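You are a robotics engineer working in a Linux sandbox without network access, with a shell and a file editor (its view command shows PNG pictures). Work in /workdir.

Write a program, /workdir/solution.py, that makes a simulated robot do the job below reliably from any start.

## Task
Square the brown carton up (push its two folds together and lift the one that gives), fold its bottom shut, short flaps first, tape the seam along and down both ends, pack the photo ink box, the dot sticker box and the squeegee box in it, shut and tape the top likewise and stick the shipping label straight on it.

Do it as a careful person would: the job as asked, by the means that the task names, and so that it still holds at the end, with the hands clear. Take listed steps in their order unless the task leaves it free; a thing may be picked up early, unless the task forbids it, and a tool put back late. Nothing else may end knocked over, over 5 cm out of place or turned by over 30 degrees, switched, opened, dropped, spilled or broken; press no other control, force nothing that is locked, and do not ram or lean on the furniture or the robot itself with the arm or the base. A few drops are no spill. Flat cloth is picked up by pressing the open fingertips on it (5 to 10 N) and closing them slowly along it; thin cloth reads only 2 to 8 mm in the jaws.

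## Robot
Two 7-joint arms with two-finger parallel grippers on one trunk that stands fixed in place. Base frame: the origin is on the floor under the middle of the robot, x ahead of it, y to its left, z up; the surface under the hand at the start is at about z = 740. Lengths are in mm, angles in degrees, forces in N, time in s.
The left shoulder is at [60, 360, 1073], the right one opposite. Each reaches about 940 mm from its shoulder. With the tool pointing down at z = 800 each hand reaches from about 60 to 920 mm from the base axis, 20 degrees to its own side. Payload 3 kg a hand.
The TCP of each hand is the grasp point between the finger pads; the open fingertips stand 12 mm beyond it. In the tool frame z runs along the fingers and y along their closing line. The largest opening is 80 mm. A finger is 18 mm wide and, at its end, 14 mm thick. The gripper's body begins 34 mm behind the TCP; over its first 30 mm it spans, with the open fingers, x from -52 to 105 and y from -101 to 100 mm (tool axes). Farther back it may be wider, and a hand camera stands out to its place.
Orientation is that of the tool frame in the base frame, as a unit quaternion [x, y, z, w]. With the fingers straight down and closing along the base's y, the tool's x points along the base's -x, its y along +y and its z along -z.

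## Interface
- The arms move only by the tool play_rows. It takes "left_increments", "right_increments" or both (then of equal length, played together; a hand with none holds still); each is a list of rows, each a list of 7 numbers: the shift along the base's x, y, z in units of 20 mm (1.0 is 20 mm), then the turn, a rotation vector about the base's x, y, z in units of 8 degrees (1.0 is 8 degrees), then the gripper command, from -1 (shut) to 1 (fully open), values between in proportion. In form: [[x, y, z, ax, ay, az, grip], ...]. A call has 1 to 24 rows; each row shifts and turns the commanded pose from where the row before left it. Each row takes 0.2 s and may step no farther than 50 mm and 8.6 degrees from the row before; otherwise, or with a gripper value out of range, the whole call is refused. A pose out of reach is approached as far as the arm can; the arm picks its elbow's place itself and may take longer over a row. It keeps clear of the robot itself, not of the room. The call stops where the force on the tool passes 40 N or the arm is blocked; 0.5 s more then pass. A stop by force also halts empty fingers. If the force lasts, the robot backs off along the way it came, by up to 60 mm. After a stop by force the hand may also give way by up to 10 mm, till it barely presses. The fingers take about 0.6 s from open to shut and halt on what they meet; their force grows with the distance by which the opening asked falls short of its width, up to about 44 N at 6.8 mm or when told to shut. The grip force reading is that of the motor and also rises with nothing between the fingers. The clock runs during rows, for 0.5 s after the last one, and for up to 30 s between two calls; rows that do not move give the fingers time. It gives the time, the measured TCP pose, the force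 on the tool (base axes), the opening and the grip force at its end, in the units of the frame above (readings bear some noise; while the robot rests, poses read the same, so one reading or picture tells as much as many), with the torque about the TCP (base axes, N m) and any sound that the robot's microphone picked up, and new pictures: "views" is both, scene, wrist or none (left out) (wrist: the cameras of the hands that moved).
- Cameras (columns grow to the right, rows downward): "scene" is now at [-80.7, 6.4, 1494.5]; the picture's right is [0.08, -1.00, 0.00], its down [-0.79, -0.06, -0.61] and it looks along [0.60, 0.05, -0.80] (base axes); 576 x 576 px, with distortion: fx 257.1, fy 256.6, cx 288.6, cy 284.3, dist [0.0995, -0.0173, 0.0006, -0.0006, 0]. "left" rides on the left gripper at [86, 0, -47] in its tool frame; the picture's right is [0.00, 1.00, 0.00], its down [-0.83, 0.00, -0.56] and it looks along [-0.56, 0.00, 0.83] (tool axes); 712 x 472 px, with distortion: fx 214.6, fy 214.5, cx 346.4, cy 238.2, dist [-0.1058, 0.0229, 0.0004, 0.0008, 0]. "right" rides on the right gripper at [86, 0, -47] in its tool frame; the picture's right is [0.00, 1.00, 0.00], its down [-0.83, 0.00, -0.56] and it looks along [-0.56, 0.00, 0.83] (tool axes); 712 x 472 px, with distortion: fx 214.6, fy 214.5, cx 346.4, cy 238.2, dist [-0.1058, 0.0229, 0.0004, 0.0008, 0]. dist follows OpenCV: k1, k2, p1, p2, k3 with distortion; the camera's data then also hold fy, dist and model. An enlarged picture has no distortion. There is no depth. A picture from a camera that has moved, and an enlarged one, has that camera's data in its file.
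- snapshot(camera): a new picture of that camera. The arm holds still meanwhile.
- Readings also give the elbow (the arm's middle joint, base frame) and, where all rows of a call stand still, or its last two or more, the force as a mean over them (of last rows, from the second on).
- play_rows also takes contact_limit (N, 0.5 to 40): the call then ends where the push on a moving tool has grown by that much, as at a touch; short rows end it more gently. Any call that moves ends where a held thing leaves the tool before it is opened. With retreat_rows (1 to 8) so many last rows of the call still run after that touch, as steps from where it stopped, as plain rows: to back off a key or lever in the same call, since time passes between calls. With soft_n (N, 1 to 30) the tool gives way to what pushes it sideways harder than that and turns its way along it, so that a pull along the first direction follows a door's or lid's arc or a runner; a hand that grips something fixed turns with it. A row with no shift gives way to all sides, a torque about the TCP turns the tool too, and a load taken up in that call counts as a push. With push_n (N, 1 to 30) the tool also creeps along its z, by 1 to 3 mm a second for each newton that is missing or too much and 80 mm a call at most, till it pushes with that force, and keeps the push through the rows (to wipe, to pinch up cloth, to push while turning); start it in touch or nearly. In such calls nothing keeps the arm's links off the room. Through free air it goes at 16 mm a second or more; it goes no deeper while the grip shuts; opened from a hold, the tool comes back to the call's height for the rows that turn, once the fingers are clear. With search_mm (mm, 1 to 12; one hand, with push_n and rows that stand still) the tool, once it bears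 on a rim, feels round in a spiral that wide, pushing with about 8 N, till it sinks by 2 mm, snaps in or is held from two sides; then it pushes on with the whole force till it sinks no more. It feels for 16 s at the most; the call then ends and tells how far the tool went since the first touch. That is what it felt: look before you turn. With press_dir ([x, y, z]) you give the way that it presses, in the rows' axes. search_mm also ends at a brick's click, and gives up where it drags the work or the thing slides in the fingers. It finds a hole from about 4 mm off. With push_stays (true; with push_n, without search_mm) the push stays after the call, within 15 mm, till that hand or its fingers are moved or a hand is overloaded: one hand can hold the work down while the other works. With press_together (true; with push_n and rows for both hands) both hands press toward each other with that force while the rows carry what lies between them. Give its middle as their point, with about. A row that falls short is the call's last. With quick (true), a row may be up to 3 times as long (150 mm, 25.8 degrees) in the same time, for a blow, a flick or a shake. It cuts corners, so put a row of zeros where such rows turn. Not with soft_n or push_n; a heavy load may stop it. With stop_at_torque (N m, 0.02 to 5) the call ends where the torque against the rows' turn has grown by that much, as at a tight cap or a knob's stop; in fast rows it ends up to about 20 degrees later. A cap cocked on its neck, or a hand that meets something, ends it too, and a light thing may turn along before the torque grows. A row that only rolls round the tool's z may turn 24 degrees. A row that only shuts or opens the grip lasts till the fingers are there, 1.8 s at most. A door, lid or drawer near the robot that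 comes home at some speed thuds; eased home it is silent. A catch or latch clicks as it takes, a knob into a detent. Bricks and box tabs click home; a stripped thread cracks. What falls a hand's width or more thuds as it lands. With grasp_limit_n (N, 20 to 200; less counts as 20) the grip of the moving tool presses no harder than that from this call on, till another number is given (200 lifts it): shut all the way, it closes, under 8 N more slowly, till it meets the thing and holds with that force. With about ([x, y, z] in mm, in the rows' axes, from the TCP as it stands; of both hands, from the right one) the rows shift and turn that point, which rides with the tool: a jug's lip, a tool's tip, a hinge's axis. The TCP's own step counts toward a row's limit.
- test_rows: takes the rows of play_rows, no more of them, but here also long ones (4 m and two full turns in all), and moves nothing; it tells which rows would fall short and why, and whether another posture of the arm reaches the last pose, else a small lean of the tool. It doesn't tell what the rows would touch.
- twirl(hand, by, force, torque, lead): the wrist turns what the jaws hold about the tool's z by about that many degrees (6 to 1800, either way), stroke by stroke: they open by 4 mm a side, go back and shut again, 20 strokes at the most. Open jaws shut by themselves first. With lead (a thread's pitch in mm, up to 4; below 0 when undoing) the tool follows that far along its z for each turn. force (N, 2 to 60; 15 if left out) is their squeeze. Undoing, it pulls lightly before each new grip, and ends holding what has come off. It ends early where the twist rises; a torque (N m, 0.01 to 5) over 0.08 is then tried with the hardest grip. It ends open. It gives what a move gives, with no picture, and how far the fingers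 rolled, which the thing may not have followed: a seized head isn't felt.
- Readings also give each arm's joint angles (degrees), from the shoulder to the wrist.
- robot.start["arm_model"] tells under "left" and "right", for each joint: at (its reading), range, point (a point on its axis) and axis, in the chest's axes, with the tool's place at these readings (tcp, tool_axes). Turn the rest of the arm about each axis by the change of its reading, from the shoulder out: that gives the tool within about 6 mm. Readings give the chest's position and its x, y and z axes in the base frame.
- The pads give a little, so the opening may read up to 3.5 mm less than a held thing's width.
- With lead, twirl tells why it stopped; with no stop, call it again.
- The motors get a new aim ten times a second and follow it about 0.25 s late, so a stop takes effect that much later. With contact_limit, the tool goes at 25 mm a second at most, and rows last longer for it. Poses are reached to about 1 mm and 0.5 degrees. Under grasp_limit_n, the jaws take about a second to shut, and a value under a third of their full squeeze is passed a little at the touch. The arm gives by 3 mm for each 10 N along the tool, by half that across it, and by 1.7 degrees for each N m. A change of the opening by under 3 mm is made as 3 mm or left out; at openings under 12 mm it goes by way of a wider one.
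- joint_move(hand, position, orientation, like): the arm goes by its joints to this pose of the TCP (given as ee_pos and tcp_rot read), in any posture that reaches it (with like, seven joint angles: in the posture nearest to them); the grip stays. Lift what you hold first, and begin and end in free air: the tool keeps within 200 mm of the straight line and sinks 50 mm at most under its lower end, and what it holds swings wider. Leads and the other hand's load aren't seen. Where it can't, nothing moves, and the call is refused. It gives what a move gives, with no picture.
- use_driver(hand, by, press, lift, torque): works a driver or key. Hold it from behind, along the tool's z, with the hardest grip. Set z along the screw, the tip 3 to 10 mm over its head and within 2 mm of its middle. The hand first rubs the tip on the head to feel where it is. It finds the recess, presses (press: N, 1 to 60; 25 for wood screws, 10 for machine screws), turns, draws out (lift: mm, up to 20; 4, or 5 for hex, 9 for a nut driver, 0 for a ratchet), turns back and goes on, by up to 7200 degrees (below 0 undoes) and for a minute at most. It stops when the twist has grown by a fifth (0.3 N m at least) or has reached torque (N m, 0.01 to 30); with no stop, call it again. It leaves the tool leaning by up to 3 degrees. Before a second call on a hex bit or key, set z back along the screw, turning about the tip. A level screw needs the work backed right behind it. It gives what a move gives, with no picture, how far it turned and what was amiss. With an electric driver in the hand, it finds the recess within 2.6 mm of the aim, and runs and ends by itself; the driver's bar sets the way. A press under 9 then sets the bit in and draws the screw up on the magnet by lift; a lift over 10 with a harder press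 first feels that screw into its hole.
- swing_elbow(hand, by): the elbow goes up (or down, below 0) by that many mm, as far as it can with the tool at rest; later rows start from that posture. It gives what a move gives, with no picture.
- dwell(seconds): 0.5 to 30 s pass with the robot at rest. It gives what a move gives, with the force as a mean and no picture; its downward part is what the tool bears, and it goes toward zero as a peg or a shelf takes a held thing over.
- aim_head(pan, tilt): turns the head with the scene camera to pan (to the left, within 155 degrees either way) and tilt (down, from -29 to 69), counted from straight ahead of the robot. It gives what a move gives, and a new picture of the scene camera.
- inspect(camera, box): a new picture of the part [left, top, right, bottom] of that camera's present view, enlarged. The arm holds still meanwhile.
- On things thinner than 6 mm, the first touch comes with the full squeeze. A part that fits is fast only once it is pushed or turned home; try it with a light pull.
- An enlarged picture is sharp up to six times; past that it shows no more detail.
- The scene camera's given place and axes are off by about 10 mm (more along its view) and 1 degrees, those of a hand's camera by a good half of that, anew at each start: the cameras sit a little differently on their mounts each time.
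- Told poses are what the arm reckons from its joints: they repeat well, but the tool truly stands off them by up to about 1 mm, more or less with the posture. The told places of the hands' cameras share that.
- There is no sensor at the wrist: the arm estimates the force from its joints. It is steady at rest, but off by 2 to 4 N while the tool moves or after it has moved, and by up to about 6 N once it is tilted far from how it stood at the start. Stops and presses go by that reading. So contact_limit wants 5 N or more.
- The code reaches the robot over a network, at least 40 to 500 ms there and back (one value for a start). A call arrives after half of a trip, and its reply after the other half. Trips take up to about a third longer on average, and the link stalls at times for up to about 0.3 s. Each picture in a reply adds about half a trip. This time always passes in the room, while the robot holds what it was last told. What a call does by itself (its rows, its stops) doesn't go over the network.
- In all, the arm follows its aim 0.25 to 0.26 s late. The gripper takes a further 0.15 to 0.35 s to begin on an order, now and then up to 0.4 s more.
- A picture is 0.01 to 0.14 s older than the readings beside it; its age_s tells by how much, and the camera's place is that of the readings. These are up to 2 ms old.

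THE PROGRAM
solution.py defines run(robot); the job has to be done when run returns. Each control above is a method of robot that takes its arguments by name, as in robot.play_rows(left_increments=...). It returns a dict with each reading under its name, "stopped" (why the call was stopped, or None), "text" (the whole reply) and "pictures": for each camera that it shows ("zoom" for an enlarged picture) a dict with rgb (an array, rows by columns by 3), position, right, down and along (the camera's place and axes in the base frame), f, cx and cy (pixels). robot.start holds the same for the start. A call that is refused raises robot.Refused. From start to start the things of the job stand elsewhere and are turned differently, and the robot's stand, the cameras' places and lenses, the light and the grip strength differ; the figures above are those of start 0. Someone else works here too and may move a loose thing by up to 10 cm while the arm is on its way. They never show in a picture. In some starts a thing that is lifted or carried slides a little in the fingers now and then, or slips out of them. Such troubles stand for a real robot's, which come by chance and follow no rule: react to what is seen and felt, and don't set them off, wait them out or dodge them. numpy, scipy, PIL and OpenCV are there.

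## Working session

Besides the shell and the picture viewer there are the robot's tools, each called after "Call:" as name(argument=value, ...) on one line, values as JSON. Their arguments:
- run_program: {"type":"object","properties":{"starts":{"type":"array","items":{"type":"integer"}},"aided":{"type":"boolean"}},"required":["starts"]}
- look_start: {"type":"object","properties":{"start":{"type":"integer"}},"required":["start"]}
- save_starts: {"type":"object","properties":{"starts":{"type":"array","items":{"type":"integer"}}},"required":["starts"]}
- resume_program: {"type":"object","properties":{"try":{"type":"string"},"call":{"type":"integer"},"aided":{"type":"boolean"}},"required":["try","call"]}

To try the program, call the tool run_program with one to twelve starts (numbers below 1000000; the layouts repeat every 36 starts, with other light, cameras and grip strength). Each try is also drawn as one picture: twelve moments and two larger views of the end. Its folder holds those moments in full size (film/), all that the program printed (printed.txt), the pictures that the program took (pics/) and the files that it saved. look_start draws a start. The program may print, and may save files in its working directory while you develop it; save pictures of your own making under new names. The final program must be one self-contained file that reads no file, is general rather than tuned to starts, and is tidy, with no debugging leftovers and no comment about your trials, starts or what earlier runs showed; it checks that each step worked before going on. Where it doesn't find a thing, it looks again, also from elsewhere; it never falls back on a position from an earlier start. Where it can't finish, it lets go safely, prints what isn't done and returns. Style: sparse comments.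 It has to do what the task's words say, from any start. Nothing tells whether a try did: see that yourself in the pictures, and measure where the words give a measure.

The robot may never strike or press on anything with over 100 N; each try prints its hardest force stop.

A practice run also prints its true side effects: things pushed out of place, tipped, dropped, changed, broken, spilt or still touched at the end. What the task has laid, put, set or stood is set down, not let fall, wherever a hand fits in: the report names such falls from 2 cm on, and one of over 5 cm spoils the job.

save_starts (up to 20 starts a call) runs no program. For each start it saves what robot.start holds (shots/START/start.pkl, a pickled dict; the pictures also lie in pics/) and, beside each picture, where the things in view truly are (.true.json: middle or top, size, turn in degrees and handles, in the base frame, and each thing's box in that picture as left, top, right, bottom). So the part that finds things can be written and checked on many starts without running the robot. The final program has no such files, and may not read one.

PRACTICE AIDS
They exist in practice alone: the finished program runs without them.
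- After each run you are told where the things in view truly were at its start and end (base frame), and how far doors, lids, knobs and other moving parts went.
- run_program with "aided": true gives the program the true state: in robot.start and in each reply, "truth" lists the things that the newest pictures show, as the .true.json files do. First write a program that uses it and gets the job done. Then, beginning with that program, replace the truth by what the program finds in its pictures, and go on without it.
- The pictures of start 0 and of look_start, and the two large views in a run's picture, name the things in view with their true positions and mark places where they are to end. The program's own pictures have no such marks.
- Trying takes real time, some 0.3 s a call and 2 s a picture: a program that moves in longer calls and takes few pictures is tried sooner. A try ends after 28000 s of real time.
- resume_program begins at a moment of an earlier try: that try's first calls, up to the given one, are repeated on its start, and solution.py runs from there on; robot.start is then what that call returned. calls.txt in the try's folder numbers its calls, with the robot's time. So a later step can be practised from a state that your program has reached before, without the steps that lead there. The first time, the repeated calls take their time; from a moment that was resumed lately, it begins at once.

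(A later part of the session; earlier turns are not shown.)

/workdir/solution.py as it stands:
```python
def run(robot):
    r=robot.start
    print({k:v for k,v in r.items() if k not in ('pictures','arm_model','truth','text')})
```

```bash
cd /workdir && cp solution_092.py solution.py && wc -l src/* && cat src/10_arm.py
```

```text
  102 src/00_base.py
  241 src/10_arm.py
  125 src/20_things.py
  134 src/30_poses.py
  231 src/35_sight.py
  201 src/40_job.py
   99 src/50_tape.py
   46 src/55_fallen.py
  151 src/60_pack.py
   52 src/70_label.py
   80 src/90_run.py
 1462 total

class Arm:
    """Kinematics of one arm for many postures at once, with balls for its bulk."""
    RADII=vec(*[60]*8,35,35,60,60,46,46,46,26,26,26,26,20,20,26,26,50,25)
    BENDS=np.vstack([np.zeros(7),np.random.default_rng(0).uniform(-1,1,(40,7))*(60,50,60,30,60,50,30)])
    CORES=np.r_[RADII[:-4],12,12,RADII[-2:]]
    EMPTY=np.array([(0,0,-150)]*2)
    def __init__(self,model,chest,side):
        self.side=side; self.zero=np.array(model['at']); self.low,self.high=(np.array(model['range'])+(5.0,-5.0)).T
        self.points=np.array(model['point'])+chest; self.axes=np.array([unit(a) for a in model['axis']])
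        self.tcp=np.array(model['tcp'])+chest; self.tool=Rotation.from_matrix(np.array(model['tool_axes']).T).as_matrix()
        self.load=Arm.EMPTY
        self.cross=[np.cross(np.eye(3),a) for a in self.axes]
        self.seeds=self.low+(self.high-self.low)*np.random.default_rng(0).uniform(0.12,0.88,(90,7))
    def forward(self,q):
        n=len(q); R=np.tile(np.eye(3),(n,1,1)); t=np.zeros((n,3)); points,axes=np.empty((2,n,7,3))
        angle=(q-self.zero)[:,:,None,None]; s,c=sin(angle),1-cos(angle)
        for i,K in enumerate(self.cross):
            points[:,i]=R@self.points[i]+t; axes[:,i]=R@self.axes[i]
            R=R+R@(s[:,i]*K+c[:,i]*(K@K)); t=points[:,i]-R@self.points[i]
        return R@self.tcp+t,R@self.tool,points,axes
    def solve(self,pose,q,rounds):
        """Least joint motion toward a pose; a joint at its end stays there."""
        for k in range(rounds+1):
            state=p,R,points,axes=self.forward(q)
            miss=np.hstack([(pose[0]-p)/1000,Rotation.from_matrix(pose[1]@R.transpose(0,2,1)).as_rotvec()])
            if k==rounds: return q,norm(miss*[1000,1000,1000,300,300,300]),state
            J=np.concatenate([np.cross(axes,p[:,None]-points)/1000,axes],2)
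            for _ in range(2):
                change=(J@np.linalg.solve(J.transpose(0,2,1)@J+1e-5*np.eye(6),miss[...,None]))[...,0]
                stuck=np.where(change>0,q>=self.high,q<=self.low); J[stuck]=0
                if not stuck.any(): break
            q=np.clip(q+np.degrees(change*np.minimum(1,0.4/(abs(change).max(1,keepdims=True)+1e-9))),self.low,self.high)
    def postures(self,pose,q):
        kept=[]; seeds=np.vstack([q,self.seeds])
        for rounds in (22,8):
            found,miss,_=self.solve(pose,seeds,rounds)
            for x in found[(miss<2)&(abs(found[:,[0,2]]).max(1)<140)]:
                if not kept or abs(x-kept).max(1).min()>7: kept.append(x)
            if not kept: break
            seeds=np.repeat(kept,3,0); seeds+=np.random.default_rng(0).normal(0,16,seeds.shape)
        return np.array(kept).reshape(-1,7)
    def balls(self,state):
        p,R,P,W=state; W=W*np.where(np.arange(7)%2,1,-self.side)[:,None]
        C=[P[:,2]-k*W[:,2] for k in (220,150,80)]+[P[:,3]+k*W[:,3] for k in (-60,0,60)]+[P[:,4]-k*W[:,4] for k in (300,220)]
        C+=[P[:,4]-k*W[:,4]-75*W[:,5] for k in (150,80)]+[P[:,5]+k*W[:,5] for k in (-70,10)]+[P[:,6]-k*W[:,6] for k in (160,95,30)]
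        C+=[p+R@vec(0,y,-70) for y in (-75,-25,25,75)]+[p+R@vec(90,0,-68),p+R@vec(-35,0,-68),p+R@vec(0,28,-12),p+R@vec(0,-28,-12)]+[p+R@x for x in self.load]
        return np.stack(C,1)
    def comfort(self,q,state):
        """Degrees left to the joint limits; less where the shoulder is wound up, the arm stretched or the elbow near the table or the head's post."""
        elbow=state[2][:,3]; stretch=norm(state[2][:,5]-state[2][:,1]); limits=4+np.minimum(q-self.low,self.high-q).min(1)
        return np.min([limits,8+(135-abs(q[:,[0,2]]).max(1))/2,720-stretch,q[:,3]-20,(elbow[:,2]-930)/5,(norm(elbow[:,:2]-(-110,0))-160)/3],0)
    def spare(self,pose):
        """How much farther the wrist could reach."""
        way=pose[0]-210*pose[1][:,2]-self.points[1]; axial=way@pose[1][:,2]
        return 720-np.hypot(axial,np.sqrt(way@way-axial**2)-88)
    def follow(self,poses,q):
        score=np.full(len(q),30.0); trace=[]
        for pose in poses:
            was=q; q,miss,state=self.solve(pose,q,3); trace.append(self.balls(state))
            score=np.min([score,self.comfort(q,state),np.where(miss>3,-50,99),(50-abs(q-was).max(1))/2],0)
        return q,score,np.stack(trace,1)

def apart(a,b):
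    """Score for the gap between two arms' ball traces."""
    a,b,radii=a[...,:-4,:],b[...,:-4,:],Arm.RADII[:-4]
    square=(a*a).sum(-1)[...,None]+(b*b).sum(-1)[...,None,:]-2*a@np.swapaxes(b,-1,-2)
    return ((np.sqrt(abs(square))-radii[:,None]-radii).min((-3,-2,-1))-10)/1.5

def dense(steps,held):
    """Closely spaced poses of both hands along steps, each a dict of poses by hand."""
    path={h:[steps[0].get(h,held[h])] for h in HANDS}
    for step in steps[1:]:
        glides={h:Glide(path[h][-1],step.get(h,path[h][-1])) for h in HANDS}
        n=int(max(g.steps(40,10) for g in glides.values()))+1
        for h,g in glides.items(): path[h]+=[g.at(k/n) for k in range(1,n+1)]
    return path

class Way:
    """One arm's way to the start of a path: a glide or joint moves, and the postures these end in."""
    def __init__(self,glide,postures,cost,score,transit):
        self.glide,self.postures,self.cost,self.score,self.transit=glide,postures,cost,score,transit
        self.trace=self.end=None

class Plan:
    def __init__(self,score,value,rise,entry,ways,order):
        self.score,self.value,self.rise,self.entry,self.ways,self.order=score,value,rise,entry,ways,order
        self.elbow_room=apart(ways['left'].trace,ways['right'].trace)

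class Bot:
    """Moves the two arms by absolute poses (place, axes, opening)."""
    def __init__(self,robot):
        self.robot=robot; self.last=start=robot.start
        self.arm={h:Arm(start['arm_model'][h],np.array(start['chest position']),SIDE[h]) for h in HANDS}
        self.aim={h:self.pose(h) for h in HANDS}
        self.room=[]; self.kept_shut=set()
    def pose(self,h): return np.array(self.last[h+'_ee_pos']),Rotation.from_quat(self.last[h+'_tcp_rot']).as_matrix(),self.width(h)
    def width(self,h): return self.last[h+'_grip_width']
    def force(self,h): return np.array(self.last[h+'_wrist_force'])
    def squeeze(self,left): return (self.force('left')-self.force('right'))@left/2
    def joints(self,h): return np.array(self.last[h+'_joint angles'])
    def balls(self,h): return self.arm[h].balls(self.arm[h].forward(self.joints(h)[None]))[0]

    def play(self,steps,**options):
        """One row for each step. Returns whether a touch, where one is asked for, ended the move."""
        rows={h:[] for h in steps[0]}
        for step in steps:
            for h,(p,R,opening) in step.items():
                if h in self.kept_shut: opening=0
                twist=Rotation.from_matrix(R@self.aim[h][1].T).as_rotvec(degrees=True)
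                rows[h].append(np.r_[(p-self.aim[h][0])/20,twist/8,np.clip(opening/40-1,-1,1)].tolist()); self.aim[h]=p,R,opening
        for i in range(0,len(steps),24):
            try:
                self.last=self.robot.play_rows(**{h+'_increments':rows[h][i:i+24] for h in rows},**options)
                fault=self.last['stopped'] or next((str(v) for k,v in self.last.items() if 'out of reach' in k),None)
                touched='contact_limit' in options and bool(self.last['stopped']) and 'left the tool' not in fault
            except self.robot.Refused as refusal: fault,touched=str(refusal),False
            if fault:
                for h in rows: self.aim[h]=self.pose(h)[:2]+self.aim[h][2:]
                if touched: return True
                raise Trouble(fault)
        return False
    def sweep(self,glides,step=45,swing=8.4,hold=0,**options):
        need=max(g.steps(step,swing) for g in glides.values()); n=1 if need*step<=6 else 3
        while np.diff(np.r_[0,ease(n)]).max()*need>1: n+=1
        return self.play([{h:g.at(k) for h,g in glides.items()} for k in np.r_[ease(n),np.ones(hold)]],**options)
    def go(self,poses,**options): return self.sweep({h:Glide(self.aim[h],pose) for h,pose in poses.items()},**options)
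    def settle(self,poses,**options):
        """The same, and later moves make up for what the unloaded arms fell short by."""
        self.go(poses,hold=1,**options)
        for h in poses: self.aim[h]=self.pose(h)[:2]+self.aim[h][2:]
    def grip(self,h,opening,**options): self.go({h:shifted(self.aim[h],0,opening)},hold=2,**options)

    def raised(self,h,pose,ceiling):
        lowest=np.r_[hand_points(pose)[:,2],pose[0][2]+self.arm[h].load@pose[1][2]-Arm.RADII[-2:]].min()
        if lowest>=ceiling: return pose
        pose=shifted(pose,Z*(ceiling-lowest)); inward=unit((self.arm[h].points[1]-pose[0])*(1,1,0))
        return shifted(pose,inward*max(0,25-self.arm[h].spare(pose))*1.2)
    def free(self,trace):
        """Score for the gap between ball traces and the room."""
        gap=(trace[...,:15,2]-Arm.RADII[:15]-TABLE).min((-2,-1))
        for box in self.room: gap=np.minimum(gap,(box.distance(trace)-Arm.CORES).min((-2,-1)))
        return gap/1.5
    def passable(self,trace,ceiling,slack):
        dip=(trace[...,2]-Arm.RADII)[...,6:].min((-2,-1))-ceiling
        return np.minimum(self.free(trace)+slack,40+dip)
    def ways(self,h,rise,entry,ceiling):
        """Glides and joint moves from the rise to the entry, one for each posture there."""
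        arm=self.arm[h]; q=self.joints(h)[None]
        if entry is None: return [Way(None,q,0,30,self.balls(h)[None].repeat(11,0))]
        up=Glide(self.aim[h],rise); q=arm.follow([up.at(k) for k in np.linspace(0,1,6)],q)[0]; out=[]
        slack=max(0,20-arm.comfort(q,arm.forward(q))[0]); fade=np.linspace(1,0,11)
        for long_way in (False,True):
            glide=Glide(rise,entry,long_way); n=10*(int(glide.steps(40,10)/10)+1)
            if abs(glide.roll)<300:
                end,score,trace=arm.follow([glide.at(k/n) for k in range(n+1)],q); trace=trace[0,::n//10]
                out.append(Way(glide,end,long_way,min(score[0]+min(slack,15)*(score[0]>0),self.passable(trace,ceiling,slack)),trace))
        ends=arm.postures(entry,q); stops=np.vstack([ends,arm.postures(rise,q)[::2]])
        for end in ends:
            middle=(q+end)/2
            for vias in (middle,np.vstack([middle+Arm.BENDS,stops])):
                lines=end+(q-end)*fade[:,None]+(vias-middle)[:,None]*(1-abs(2*fade-1))[:,None]; state=arm.forward(lines.reshape(-1,7))
                traces=arm.balls(state).reshape(len(vias),11,-1,3); comfort=arm.comfort(lines.reshape(-1,7),state).reshape(-1,11)
                scores=np.minimum((comfort+slack*fade).min(1),self.passable(traces,ceiling,slack))
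                wander=norm(state[0].reshape(-1,11,1,3)-np.linspace(rise[0],entry[0],11)).min(2).max(1)
                costs=2+np.maximum(wander-100,0)/25+norm(vias-q)/80+norm(vias-end)/80; i=(np.minimum(scores,18)-costs).argmax()
                if scores[i]>min(comfort[0,-1],15)-2 and wander[i]<130: break
            out.append(Way(None,lines[i,[5,10] if i else [10]],costs[i],scores[i],traces[i]))
        return out
    def options(self,h,ways,poses):
        ends,scores,traces=self.arm[h].follow(poses,np.array([way.postures[-1] for way in ways]))
        for way,end,score,trace in zip(ways,ends,np.minimum(scores,self.free(traces)),traces):
            way.end,way.score,way.trace=end,min(way.score,score),trace
        return ways
    def best_trace(self,h,poses):
        """Score and ball trace of the arm's best posture for a path, from wherever."""
        starts=self.arm[h].postures(poses[0],self.joints(h))
        if not len(starts): return -50,None
        _,scores,traces=self.arm[h].follow(poses,starts); scores=np.minimum(scores,self.free(traces))
        return scores.max(),traces[scores.argmax()]
    def plan(self,steps,ceiling,later=None):
        """Picks postures for the hands in the first step that last through all steps.

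        The hands get there above the ceiling. Later steps are those that the left arm
        goes on to without a break, while the right one starts anew."""
        rise={h:self.raised(h,self.aim[h],ceiling) for h in steps[0]}
        entry={h:self.raised(h,steps[0][h],ceiling) for h in steps[0]}
        path=dense([entry]+steps,self.aim)
        ways={h:self.options(h,self.ways(h,rise.get(h),entry.get(h),ceiling),path[h]) for h in HANDS}
        if later:
            path=dense(later,{h:path[h][-1] for h in HANDS}); right=self.best_trace('right',path['right'])[1]
            _,scores,traces=self.arm['left'].follow(path['left'],np.array([way.end for way in ways['left']]))
            if right is not None: scores=np.minimum(scores,apart(traces,right))
            for way,score in zip(ways['left'],np.minimum(scores,self.free(traces))): way.score=min(way.score,score)
        best=None; shortlist=[sorted(ways[h],key=lambda way:way.cost-min(way.score,20))[:12] for h in HANDS]
        for a,b in itertools.product(*shortlist):
            if best and min(a.score,b.score,20)-a.cost-b.cost<=best.value: continue
            orders=[(min(apart(a.transit,b.transit[:1]),apart(a.transit[-1:],b.transit),20),HANDS),
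                    (min(apart(a.transit[:1],b.transit),apart(a.transit,b.transit[-1:]),20),HANDS[::-1])]
            if a.glide and b.glide: orders.insert(0,(min(apart(a.transit,b.transit),20),None))
            passing,order=max(orders,key=lambda o:o[0])
            score=min(a.score,b.score,passing,apart(a.trace,b.trace)); value=score-a.cost-b.cost
            if not best or value>best.value: best=Plan(score,value,rise,entry,dict(left=a,right=b),order)
        return best
    def enter(self,plan):
        """Takes the hands over the ceiling to above the first step of a plan."""
        if plan is None or plan.score<0: raise Trouble('no posture fits the move')
        if any(norm(plan.rise[h][0]-self.aim[h][0])>1 for h in plan.rise): self.go(plan.rise)
        if plan.order is None: self.sweep({h:plan.ways[h].glide for h in HANDS})
        for h in plan.order or ():
            if plan.ways[h].glide: self.sweep({h:plan.ways[h].glide})
            elif h in plan.entry:
                for posture in plan.ways[h].postures: self.swing(h,posture)
    def swing(self,h,posture,splits=2):
        """A joint move, in parts where the tool would stray far from the straight line or the robot finds no way."""
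        q=self.joints(h); p,R=self.arm[h].forward(np.array([q,(q+posture)/2,posture]))[:2]
        whole=not splits or norm(p[1]-(p[0]+p[2])/2)<140
        if whole:
            try: self.last=self.robot.joint_move(hand=h,position=p[2].tolist(),orientation=Rotation.from_matrix(R[2]).as_quat().tolist(),like=posture.tolist())
            except self.robot.Refused as refusal:
                if not splits: raise Trouble(str(refusal)) from None
                whole=False
        if not whole: self.swing(h,(q+posture)/2,splits-1); self.swing(h,posture,splits-1)
        self.aim[h]=self.pose(h)[:2]+self.aim[h][2:]
        if self.last['stopped']: raise Trouble(self.last['stopped'])
    def best(self,choices,ceiling,good=10):
        """Plans (steps, note) pairs in turn until one is good; returns the best plan and its note."""
        plans=[]
        for steps,note in choices:
            plans.append((self.plan(steps,ceiling),note))
            if plans[-1][0].score>=good: break
        return max(plans,key=lambda x:x[0].score,default=(None,None))
    def spare(self,steps): return min(self.arm[h].spare(pose) for step in steps for h,pose in step.items())
    def approach(self,steps,ceiling,later=None):
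        """Takes the hands to above the first step; if that is a tight fit, by way of their places aside."""
        plan=self.plan(steps,ceiling,later); empty={h:ASIDE[h] for h in steps[0] if self.aim[h][2]>0}
        if plan.score<min(6,plan.elbow_room) and empty:
            detour=self.plan([empty],ceiling)
            if detour.score>plan.score: self.enter(detour); plan=self.plan(steps,ceiling,later)
        self.enter(plan)
    def ready(self,steps,ceiling): self.approach(steps,ceiling); self.go(steps[0])
```

```bash
cd /workdir && cat src/30_poses.py && cat src/90_run.py && cat dev/ed.py && cat /tmp/d1.py
```

```text
# --- Hand poses; k is the carton ---
def both(pose): return {h:pose(h) for h in HANDS}
def right_only(poses): return [dict(right=pose) for pose in poses]

def camera_hand(target,toward,tilt,distance):
    """The hand's camera looks at the target from that far, tipped from the vertical toward a level direction."""
    R=lean(toward,tilt-34)
    return target-distance*(toward*sin(tilt)-Z*cos(tilt))-R@vec(86,0,-47),R,80

ASIDE=dict(left=(vec(420,390,1160),lean(heading(10),15),80),right=(vec(480,-520,1060),lean(heading(25),10),80))

def drag_hands(k,z): return dict(left=(k.middle+k.left*55+Z*z,lean(-k.left,8),0),right=(k.middle-k.left*180+Z*z,lean(k.left,0,False),0))

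def fold_hands(k,angle,squeeze=None,z=0,lag=False):
    """A fingertip edge in the crease of each fold of the lying carton, where a squeeze opens it best; the right one carries its fold up."""
    u=-k.left; x=80*np.clip((angle-25)/65,0,1)**1.3; late=np.clip((angle-45)/45,0,1); early=np.interp(angle,[14,45],[1,0])
    if squeeze is None: squeeze=np.interp(angle,[8,25,40],[9,3,0])
    if lag: x,late,early=80,1,0
    tilt=4+30*late+2*(1-early); L,R=lean(u,tilt),lean(-u,18*early-4,False)
    left=k.middle+u*(x+0.8*squeeze-105)+Z*(1.9+18*sin(tilt)+np.interp(angle,[2,6,30],[0,2,3])+z)
    right=k.middle+u*(x-1.2*squeeze+105+150*cos(angle))+Z*(150*sin(angle)-3+6.3*early-8*late+z)
    return dict(left=(left-12*L[:,2]+9*L[:,0],L,50),right=(right-12*R[:,2]-9*R[:,0],R,50))

def fold_steps(k):
    """An outline of the opening of the flat carton."""
    return [fold_hands(k,2,-12)]+[fold_hands(k,a) for a in (40,55,70,80,92)]+[fold_hands(k,30,0,30,True)]

def pinch_hands(k,opening=0,z=0,out=75):
    """Each hand on one long flap of the upturned carton."""
    wall=75*(k.far*sin(k.skew)-k.left*cos(k.skew))+1.75*k.far
    return both(lambda h:(k.middle-SIDE[h]*(wall-k.left*out)+Z*(240+z),lean(-k.left*SIDE[h],28),opening))

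def short_hands(k,x,z):
    """The back of a finger x inside each short flap's crease."""
    def hand(h):
        inward=-SIDE[h]*k.left; R=frame(inward*sin(10)-Z*cos(10),-k.far)
        return k.at(0,0,z-4.5)+inward*(x-105)-40*(inward*cos(10)+Z*sin(10))-12*R[:,2],R,80
    return both(hand)

def hold_hand(k,z): return tip(k.at(0,-42,z),lean(k.far,8),80)
def far_hand(k,across,z): return tip(k.at(70,across,z),lean(spin(np.interp(across,[65,150],[45,60]))@-k.far,45))
def near_hand(k,across,z): return tip(k.at(-50,-across,z),lean(k.far,np.interp(across,[135,170],[12,2])))
def straddle_hand(k,z): return tip(k.at(52,0,z),lean(spin(45)@-k.far,45),70)
def beside_hand(k,z): return tip(k.at(40,60,z),lean(spin(25)@-k.far,40))

def sagged(points,angle):
    """Waypoints that get behind a flared flap, lowered if it is bent out farther than usual."""
    return [(x,z+min(0,75*cos(angle)-32)*np.interp(z,[30,52],[1,0])) for x,z in points]

def long_arc(angle):
    """(across, height) of a fingertip that folds a long flap in from this angle."""
    flared=sagged([(165,22),(158,22),(150,22),(141,27),(133,32),(120,42),(107,52)],angle) if angle<-8 else [(130,57),(118,57),(106,57)]
    return flared+[(95,57),(85,57),(75,55),(65,50),(56,41),(49,31),(44,20),(40,9),(38,2),(38,-1)]

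def long_steps(k):
    """An outline of the folding of the long flaps, for picking postures."""
    far,near=long_arc(k.flaps[2]),long_arc(k.flaps[3])
    steps=[dict(left=far_hand(k,*far[0]),right=hold_hand(k,100)),dict(right=hold_hand(k,-21))]+[dict(left=far_hand(k,*p)) for p in far[::3]]
    steps+=right_only([hold_hand(k,100),near_hand(k,near[0][0],90),near_hand(k,*near[0]),near_hand(k,*near[-1])])
    return steps+[dict(left=straddle_hand(k,-6))]

def gun_hand(k,grip,along,up,pitch,pry=0):
    """The right hand's pose for the roller's axle over the seam, with the handle ahead and pitched up. The hand is pitched more by the angle that the gun pries the jaws."""
    x=-cos(pitch)*k.left-sin(pitch)*Z; y=-sin(pitch)*k.left+cos(pitch)*Z; axes=np.column_stack([x,y,np.cross(x,y)])
    return k.at(along,0,up+1.75)+axes@(grip[0]-Gun.ROLLER),axes@spin(-pry)@grip[1],0

def roller_hand(k,grip,run,pitch,press,pry=0,drag=2):
    """The same for a point run mm along the tape from mid seam, aimed so that the yielding arm presses with that force."""
    end=np.sign(run); over=abs(run)-108.5; normal=heading(90-end*90*np.clip(over/20,0,1))[:2]
    axle=vec(end*min(abs(run),108.5),-max(over-20,0))+12*normal
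    force=press*normal-drag*vec(normal[1],-normal[0])
    lever=200*vec(-sin(pitch),cos(pitch))-33*vec(cos(pitch),sin(pitch))
    along,up=axle-0.25*(force-(0,3.5))-4.4e-5*(force@lever-315*cos(pitch))*lever
    return gun_hand(k,grip,along,up,pitch,pry)

def tape_steps(k,grip):
    """An outline of the taping, for picking postures."""
    first=[(-150,20,92),(-112,-52,97),(-112,5,97),(-105,9,80),(-40,10,80)]; rest=[(110,9,75),(135,14,60),(130,-4,24),(114,-58,20),(195,-10,55),(170,70,75),(0,90,85)]
    steps=right_only(gun_hand(k,grip,*p) for p in first)+[dict(left=p) for p in (straddle_hand(k,25),beside_hand(k,20),beside_hand(k,-8))]
    return steps+right_only(gun_hand(k,grip,*p) for p in rest)

def lay_gun_poses(gun,side):
    """The gun hangs by its end; the hand tips it so that it won't stand on its roller, and draws it out flat."""
    toward=heading(gun.yaw)
    arc=[(100,375,0),(250,345,45),(250,295,45),(200,277,45),(140,247,45),(80,195,45),(35,130,45),(8,60,30),(0,20,30),(0,2,30)]
    return [(gun.at(Gun.END)+toward*x+Z*z,lean(toward,tilt,side),0) for x,z,tilt in arc]

def clamp_hands(middle,yaw,turned,tilt,squeeze):
    """Both hands' open fingertips on the end walls of a carton that is turned about its seam."""
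    up=turn(-heading(yaw),turned)@Z
    def hand(h):
        inward=SIDE[h]*heading(yaw); R=frame(inward*cos(tilt)-up*sin(tilt),-up)
        return middle-inward*(108.5-squeeze+9*abs(sin(tilt)))-12*R[:,2],R,80
    return both(hand)

def flare_hands(k,long,angle,z=0):
    """A finger inside each short or each long flap; of the long ones the left hand takes the near one."""
    def hand(h):
        out,R=SIDE[h]*k.left,lean(k.far,0)
        early=np.interp(angle,[-8,35],[1,0])*long
        if long: out,R=(-k.far,lean(-k.left,38,False)) if h=='left' else (k.far,turn(k.left,-10)@lean(k.left,12))
        point=k.at(15*long+12*early*SIDE[h],0,3.5*long-3.25)+out*(106.75-30*long+54*sin(angle)-2*cos(angle))+Z*(54*cos(angle)+2*sin(angle)+9*abs(R[2,0])+z)
        return point+40*R[:,1]*np.sign(R[:,1]@out)-12*R[:,2],R,80
    return both(hand)

def label_hand(point,toward,pitch,side,opening):
    """The fingers point toward a level direction and down, one above the other, with the camera on that side."""
    z=toward*cos(pitch)-Z*sin(pitch)
    return point-12*z,frame(z,side*np.cross(Z,toward)),opening

def feeder_hand(feeder,side,x,z,opening=0):
    toward=heading(feeder.yaw+90)
    return label_hand(feeder.middle+toward*(x-82)+Z*(LABEL_HEIGHT+z),toward,40,side,opening)

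def lay_hand(k,side,along,z,pitch=45,opening=0): return label_hand(k.at(along,-36,z),-k.left,pitch,side,opening)
def dab_hand(k,along,z): return tip(k.at(along+8,-36,z),lean(k.left,25),30)

def label_steps(k,side):
    def lay(*where): return dict(left=lay_hand(k,side,*where))
    def press(*where): return dict(right=dab_hand(k,*where))
    return [{**lay(60,130),**press(-120,120)},lay(38,22),press(-42,0),lay(160,120),press(42,0)]

def lifted(grasp,slant,height,opening=None): return shifted(grasp,Z*height+slant*max(height-22,0),opening)

def block_hand(block,angle,tilt,offset=0,roll=0,camera_low=False):
    """A grasp from above, with the fingers tipped toward that angle from the block's length and that far from its middle."""
    toward=heading(block.yaw+angle); R=turn(toward,roll)@lean(toward,tilt,camera_low)
    depth=min(14+27*abs(sin(roll)),block.size[2]-3-9*sin(tilt)-50*abs(sin(roll)))
    return block.middle+Z*(block.base+block.size[2]-depth)+heading(block.yaw+squared(angle))*offset-12*R[:,2],R,80

def pick_steps(h,block,how,out):
    grasp=block_hand(block,*how)
    return [{h:pose} for pose in (lifted(grasp,out,70),lifted(grasp,out,26),grasp,lifted(grasp,out,22,0),lifted(grasp,out,110,0))]

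    # --- The order of the work ---
    def square_up(self):
        if self.carton.stance=='lying':
            if self.carton.skew<10:
                self.drag(); self.tidy()
                if clearance([pose for step in fold_steps(self.carton) for pose in step.values()],self.others())<3: self.drag()
            if self.carton.skew<25: self.open_up()
            self.stand()
        if abs(self.carton.skew-90)>=7: self.square()
    def seal(self):
        k=self.carton
        if k.flaps[:2].min()<40: self.fold_short()
        goal=self.taping_place(k.stance,k.flaps)
        if not k.near(goal,14,4): self.slide(goal)
        self.fold_long(); self.take_gun(); self.tape(); self.taped.add(k.stance); self.park_gun()
    def shut(self):
        if self.carton.stance not in self.taped: self.seal()
        self.check_tape()
    def turn_over(self):
        if self.carton.stance=='inverted': self.flip()
    def fill(self,name):
        if name in self.packed: return
        if self.carton.flaps.max()>=-45: self.flare()
        self.pack(name)

    def let_go(self):
        """Puts back what the hands carry, opens them and draws them out of the work."""
        bot=self.bot
        with contextlib.suppress(Trouble):
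            if self.grip and bot.width('right')>15: bot.go(dict(right=shifted(bot.aim['right'],Z*20)),step=10); self.park_gun()
        with contextlib.suppress(Trouble):
            if self.held and bot.width(self.held[0])>15: bot.ready([dict([self.held[:1]+(shifted(self.held[1],Z*60),)])],self.ceiling); self.set_down(*self.held)
        holding=[h for h in HANDS if bot.aim[h][2]==0 and bot.width(h)>0.8]
        with contextlib.suppress(Trouble):
            if holding: bot.go({h:shifted(bot.aim[h],Z*(TABLE+30-bot.aim[h][0][2])) for h in holding},contact_limit=7)
        with contextlib.suppress(Trouble):
            if holding: bot.go({h:shifted(bot.aim[h],0,min(80,bot.width(h)+30)) for h in holding},hold=2)
        self.hold_gun(None); self.held=None
        for h in HANDS:
            p,R,_=pose=bot.aim[h]; out=Z*(10+60*max(R[2,2],0))-60*R[:,2]
            with contextlib.suppress(Trouble): bot.go({h:shifted(pose,out*(p[2]<self.ceiling))},step=15,grasp_limit_n=200)
    def find_again(self):
        """Looks round, from more and more places, till everything is accounted for."""
        lost={thing.name:thing.faces() for thing in [*self.blocks.values(),self.gun]}; views=[]
        lost[Carton.name]=[self.carton]+[self.goal]*(self.goal not in (None,self.carton))
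        things={thing.name:thing for thing in [*self.blocks.values(),self.gun,self.carton]}
        for more in self.tour():
            views+=more
            for name,shapes in list(lost.items()):
                found=self.seek(shapes,views)
                if found: vars(things[name]).update(vars(found)); del lost[name]
            if not lost: return
        for name in set(lost)&set(ITEMS):
            if self.shows_inside(name,views): del lost[name],self.blocks[name]; self.packed[name]=0
        expect(not lost,'not in view: '+', '.join(lost))
    def recover(self):
        self.let_go()
        if self.carton: self.find_again()
        if self.gun_rest: self.restore_gun()
    def steps(self):
        steps=[('find the things',self.survey),('square the carton up',self.square_up),('shut and tape the bottom',self.shut),('turn the carton over',self.turn_over)]
        steps+=[(f'pack the {name}',functools.partial(self.fill,name)) for name in ITEMS]
        return steps+[('shut and tape the top',self.shut),('stick the label on',self.label),('put the tape gun back',self.return_gun)]
    def work(self):
        """Takes the steps in turn, each a few times if need be, and returns those that are left undone."""
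        steps=self.steps()
        while steps and self.troubles<5:
            try:
                if self.troubles: self.recover()
                steps[0][1](); del steps[0]; self.troubles=0
            except Exception as trouble:
                print(f'Trying to {steps[0][0]}: {trouble}'); self.troubles+=1
        return [name for name,_ in steps]

def run(robot):
    job=Job(robot); undone=job.work()
    if undone: job.let_go()
    with contextlib.suppress(Trouble): job.bot.ready([ASIDE],job.ceiling)
    print('Not done: '+'; '.join(undone) if undone else 'The carton is packed, taped and labelled.')
def sub(f,a,b,n=None):
    import glob
    f=glob.glob('/workdir/src/%s*'%f)[0] if f[0].isdigit() else '/workdir/'+f
    s=open(f).read(); assert a in s,(f,a); open(f,'w').write(s.replace(a,b))
def between(f,a,b,new):
    import glob
    f=glob.glob('/workdir/src/%s*'%f)[0] if f[0].isdigit() else '/workdir/'+f
    s=open(f).read(); i=s.index(a); j=s.index(b,i+1) if b else len(s); open(f,'w').write(s[:i]+new+s[j:])
LIB=1
exec(open('/workdir/dev/sim.py').read())
def one(n):
    job,bot=setup(n); k=job.carton; bot.ready([ASIDE],job.ceiling)
    goal=job.choose((360,130),lambda spot:Carton(spot,bearing(job.along)),fold_steps,50,(0,-6,-12))
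    steps=[drag_hands(k,50),drag_hands(k,20),drag_hands(goal,20)]
    p=bot.plan(steps,job.ceiling); a,b=p.ways['left'],p.ways['right']
    return '%d %s yaw%.0f score %.0f (%.0f %.0f) trace %s transit %s %s %s %s'%(n,rr(k.middle[:2]),k.yaw,p.score,a.score,b.score,pair(a.trace,b.trace),pair(a.transit,b.transit),p.order,bool(a.glide),bool(b.glide))
from multiprocessing import Pool
for x in Pool(2).map(one,range(36)): print(x)
```

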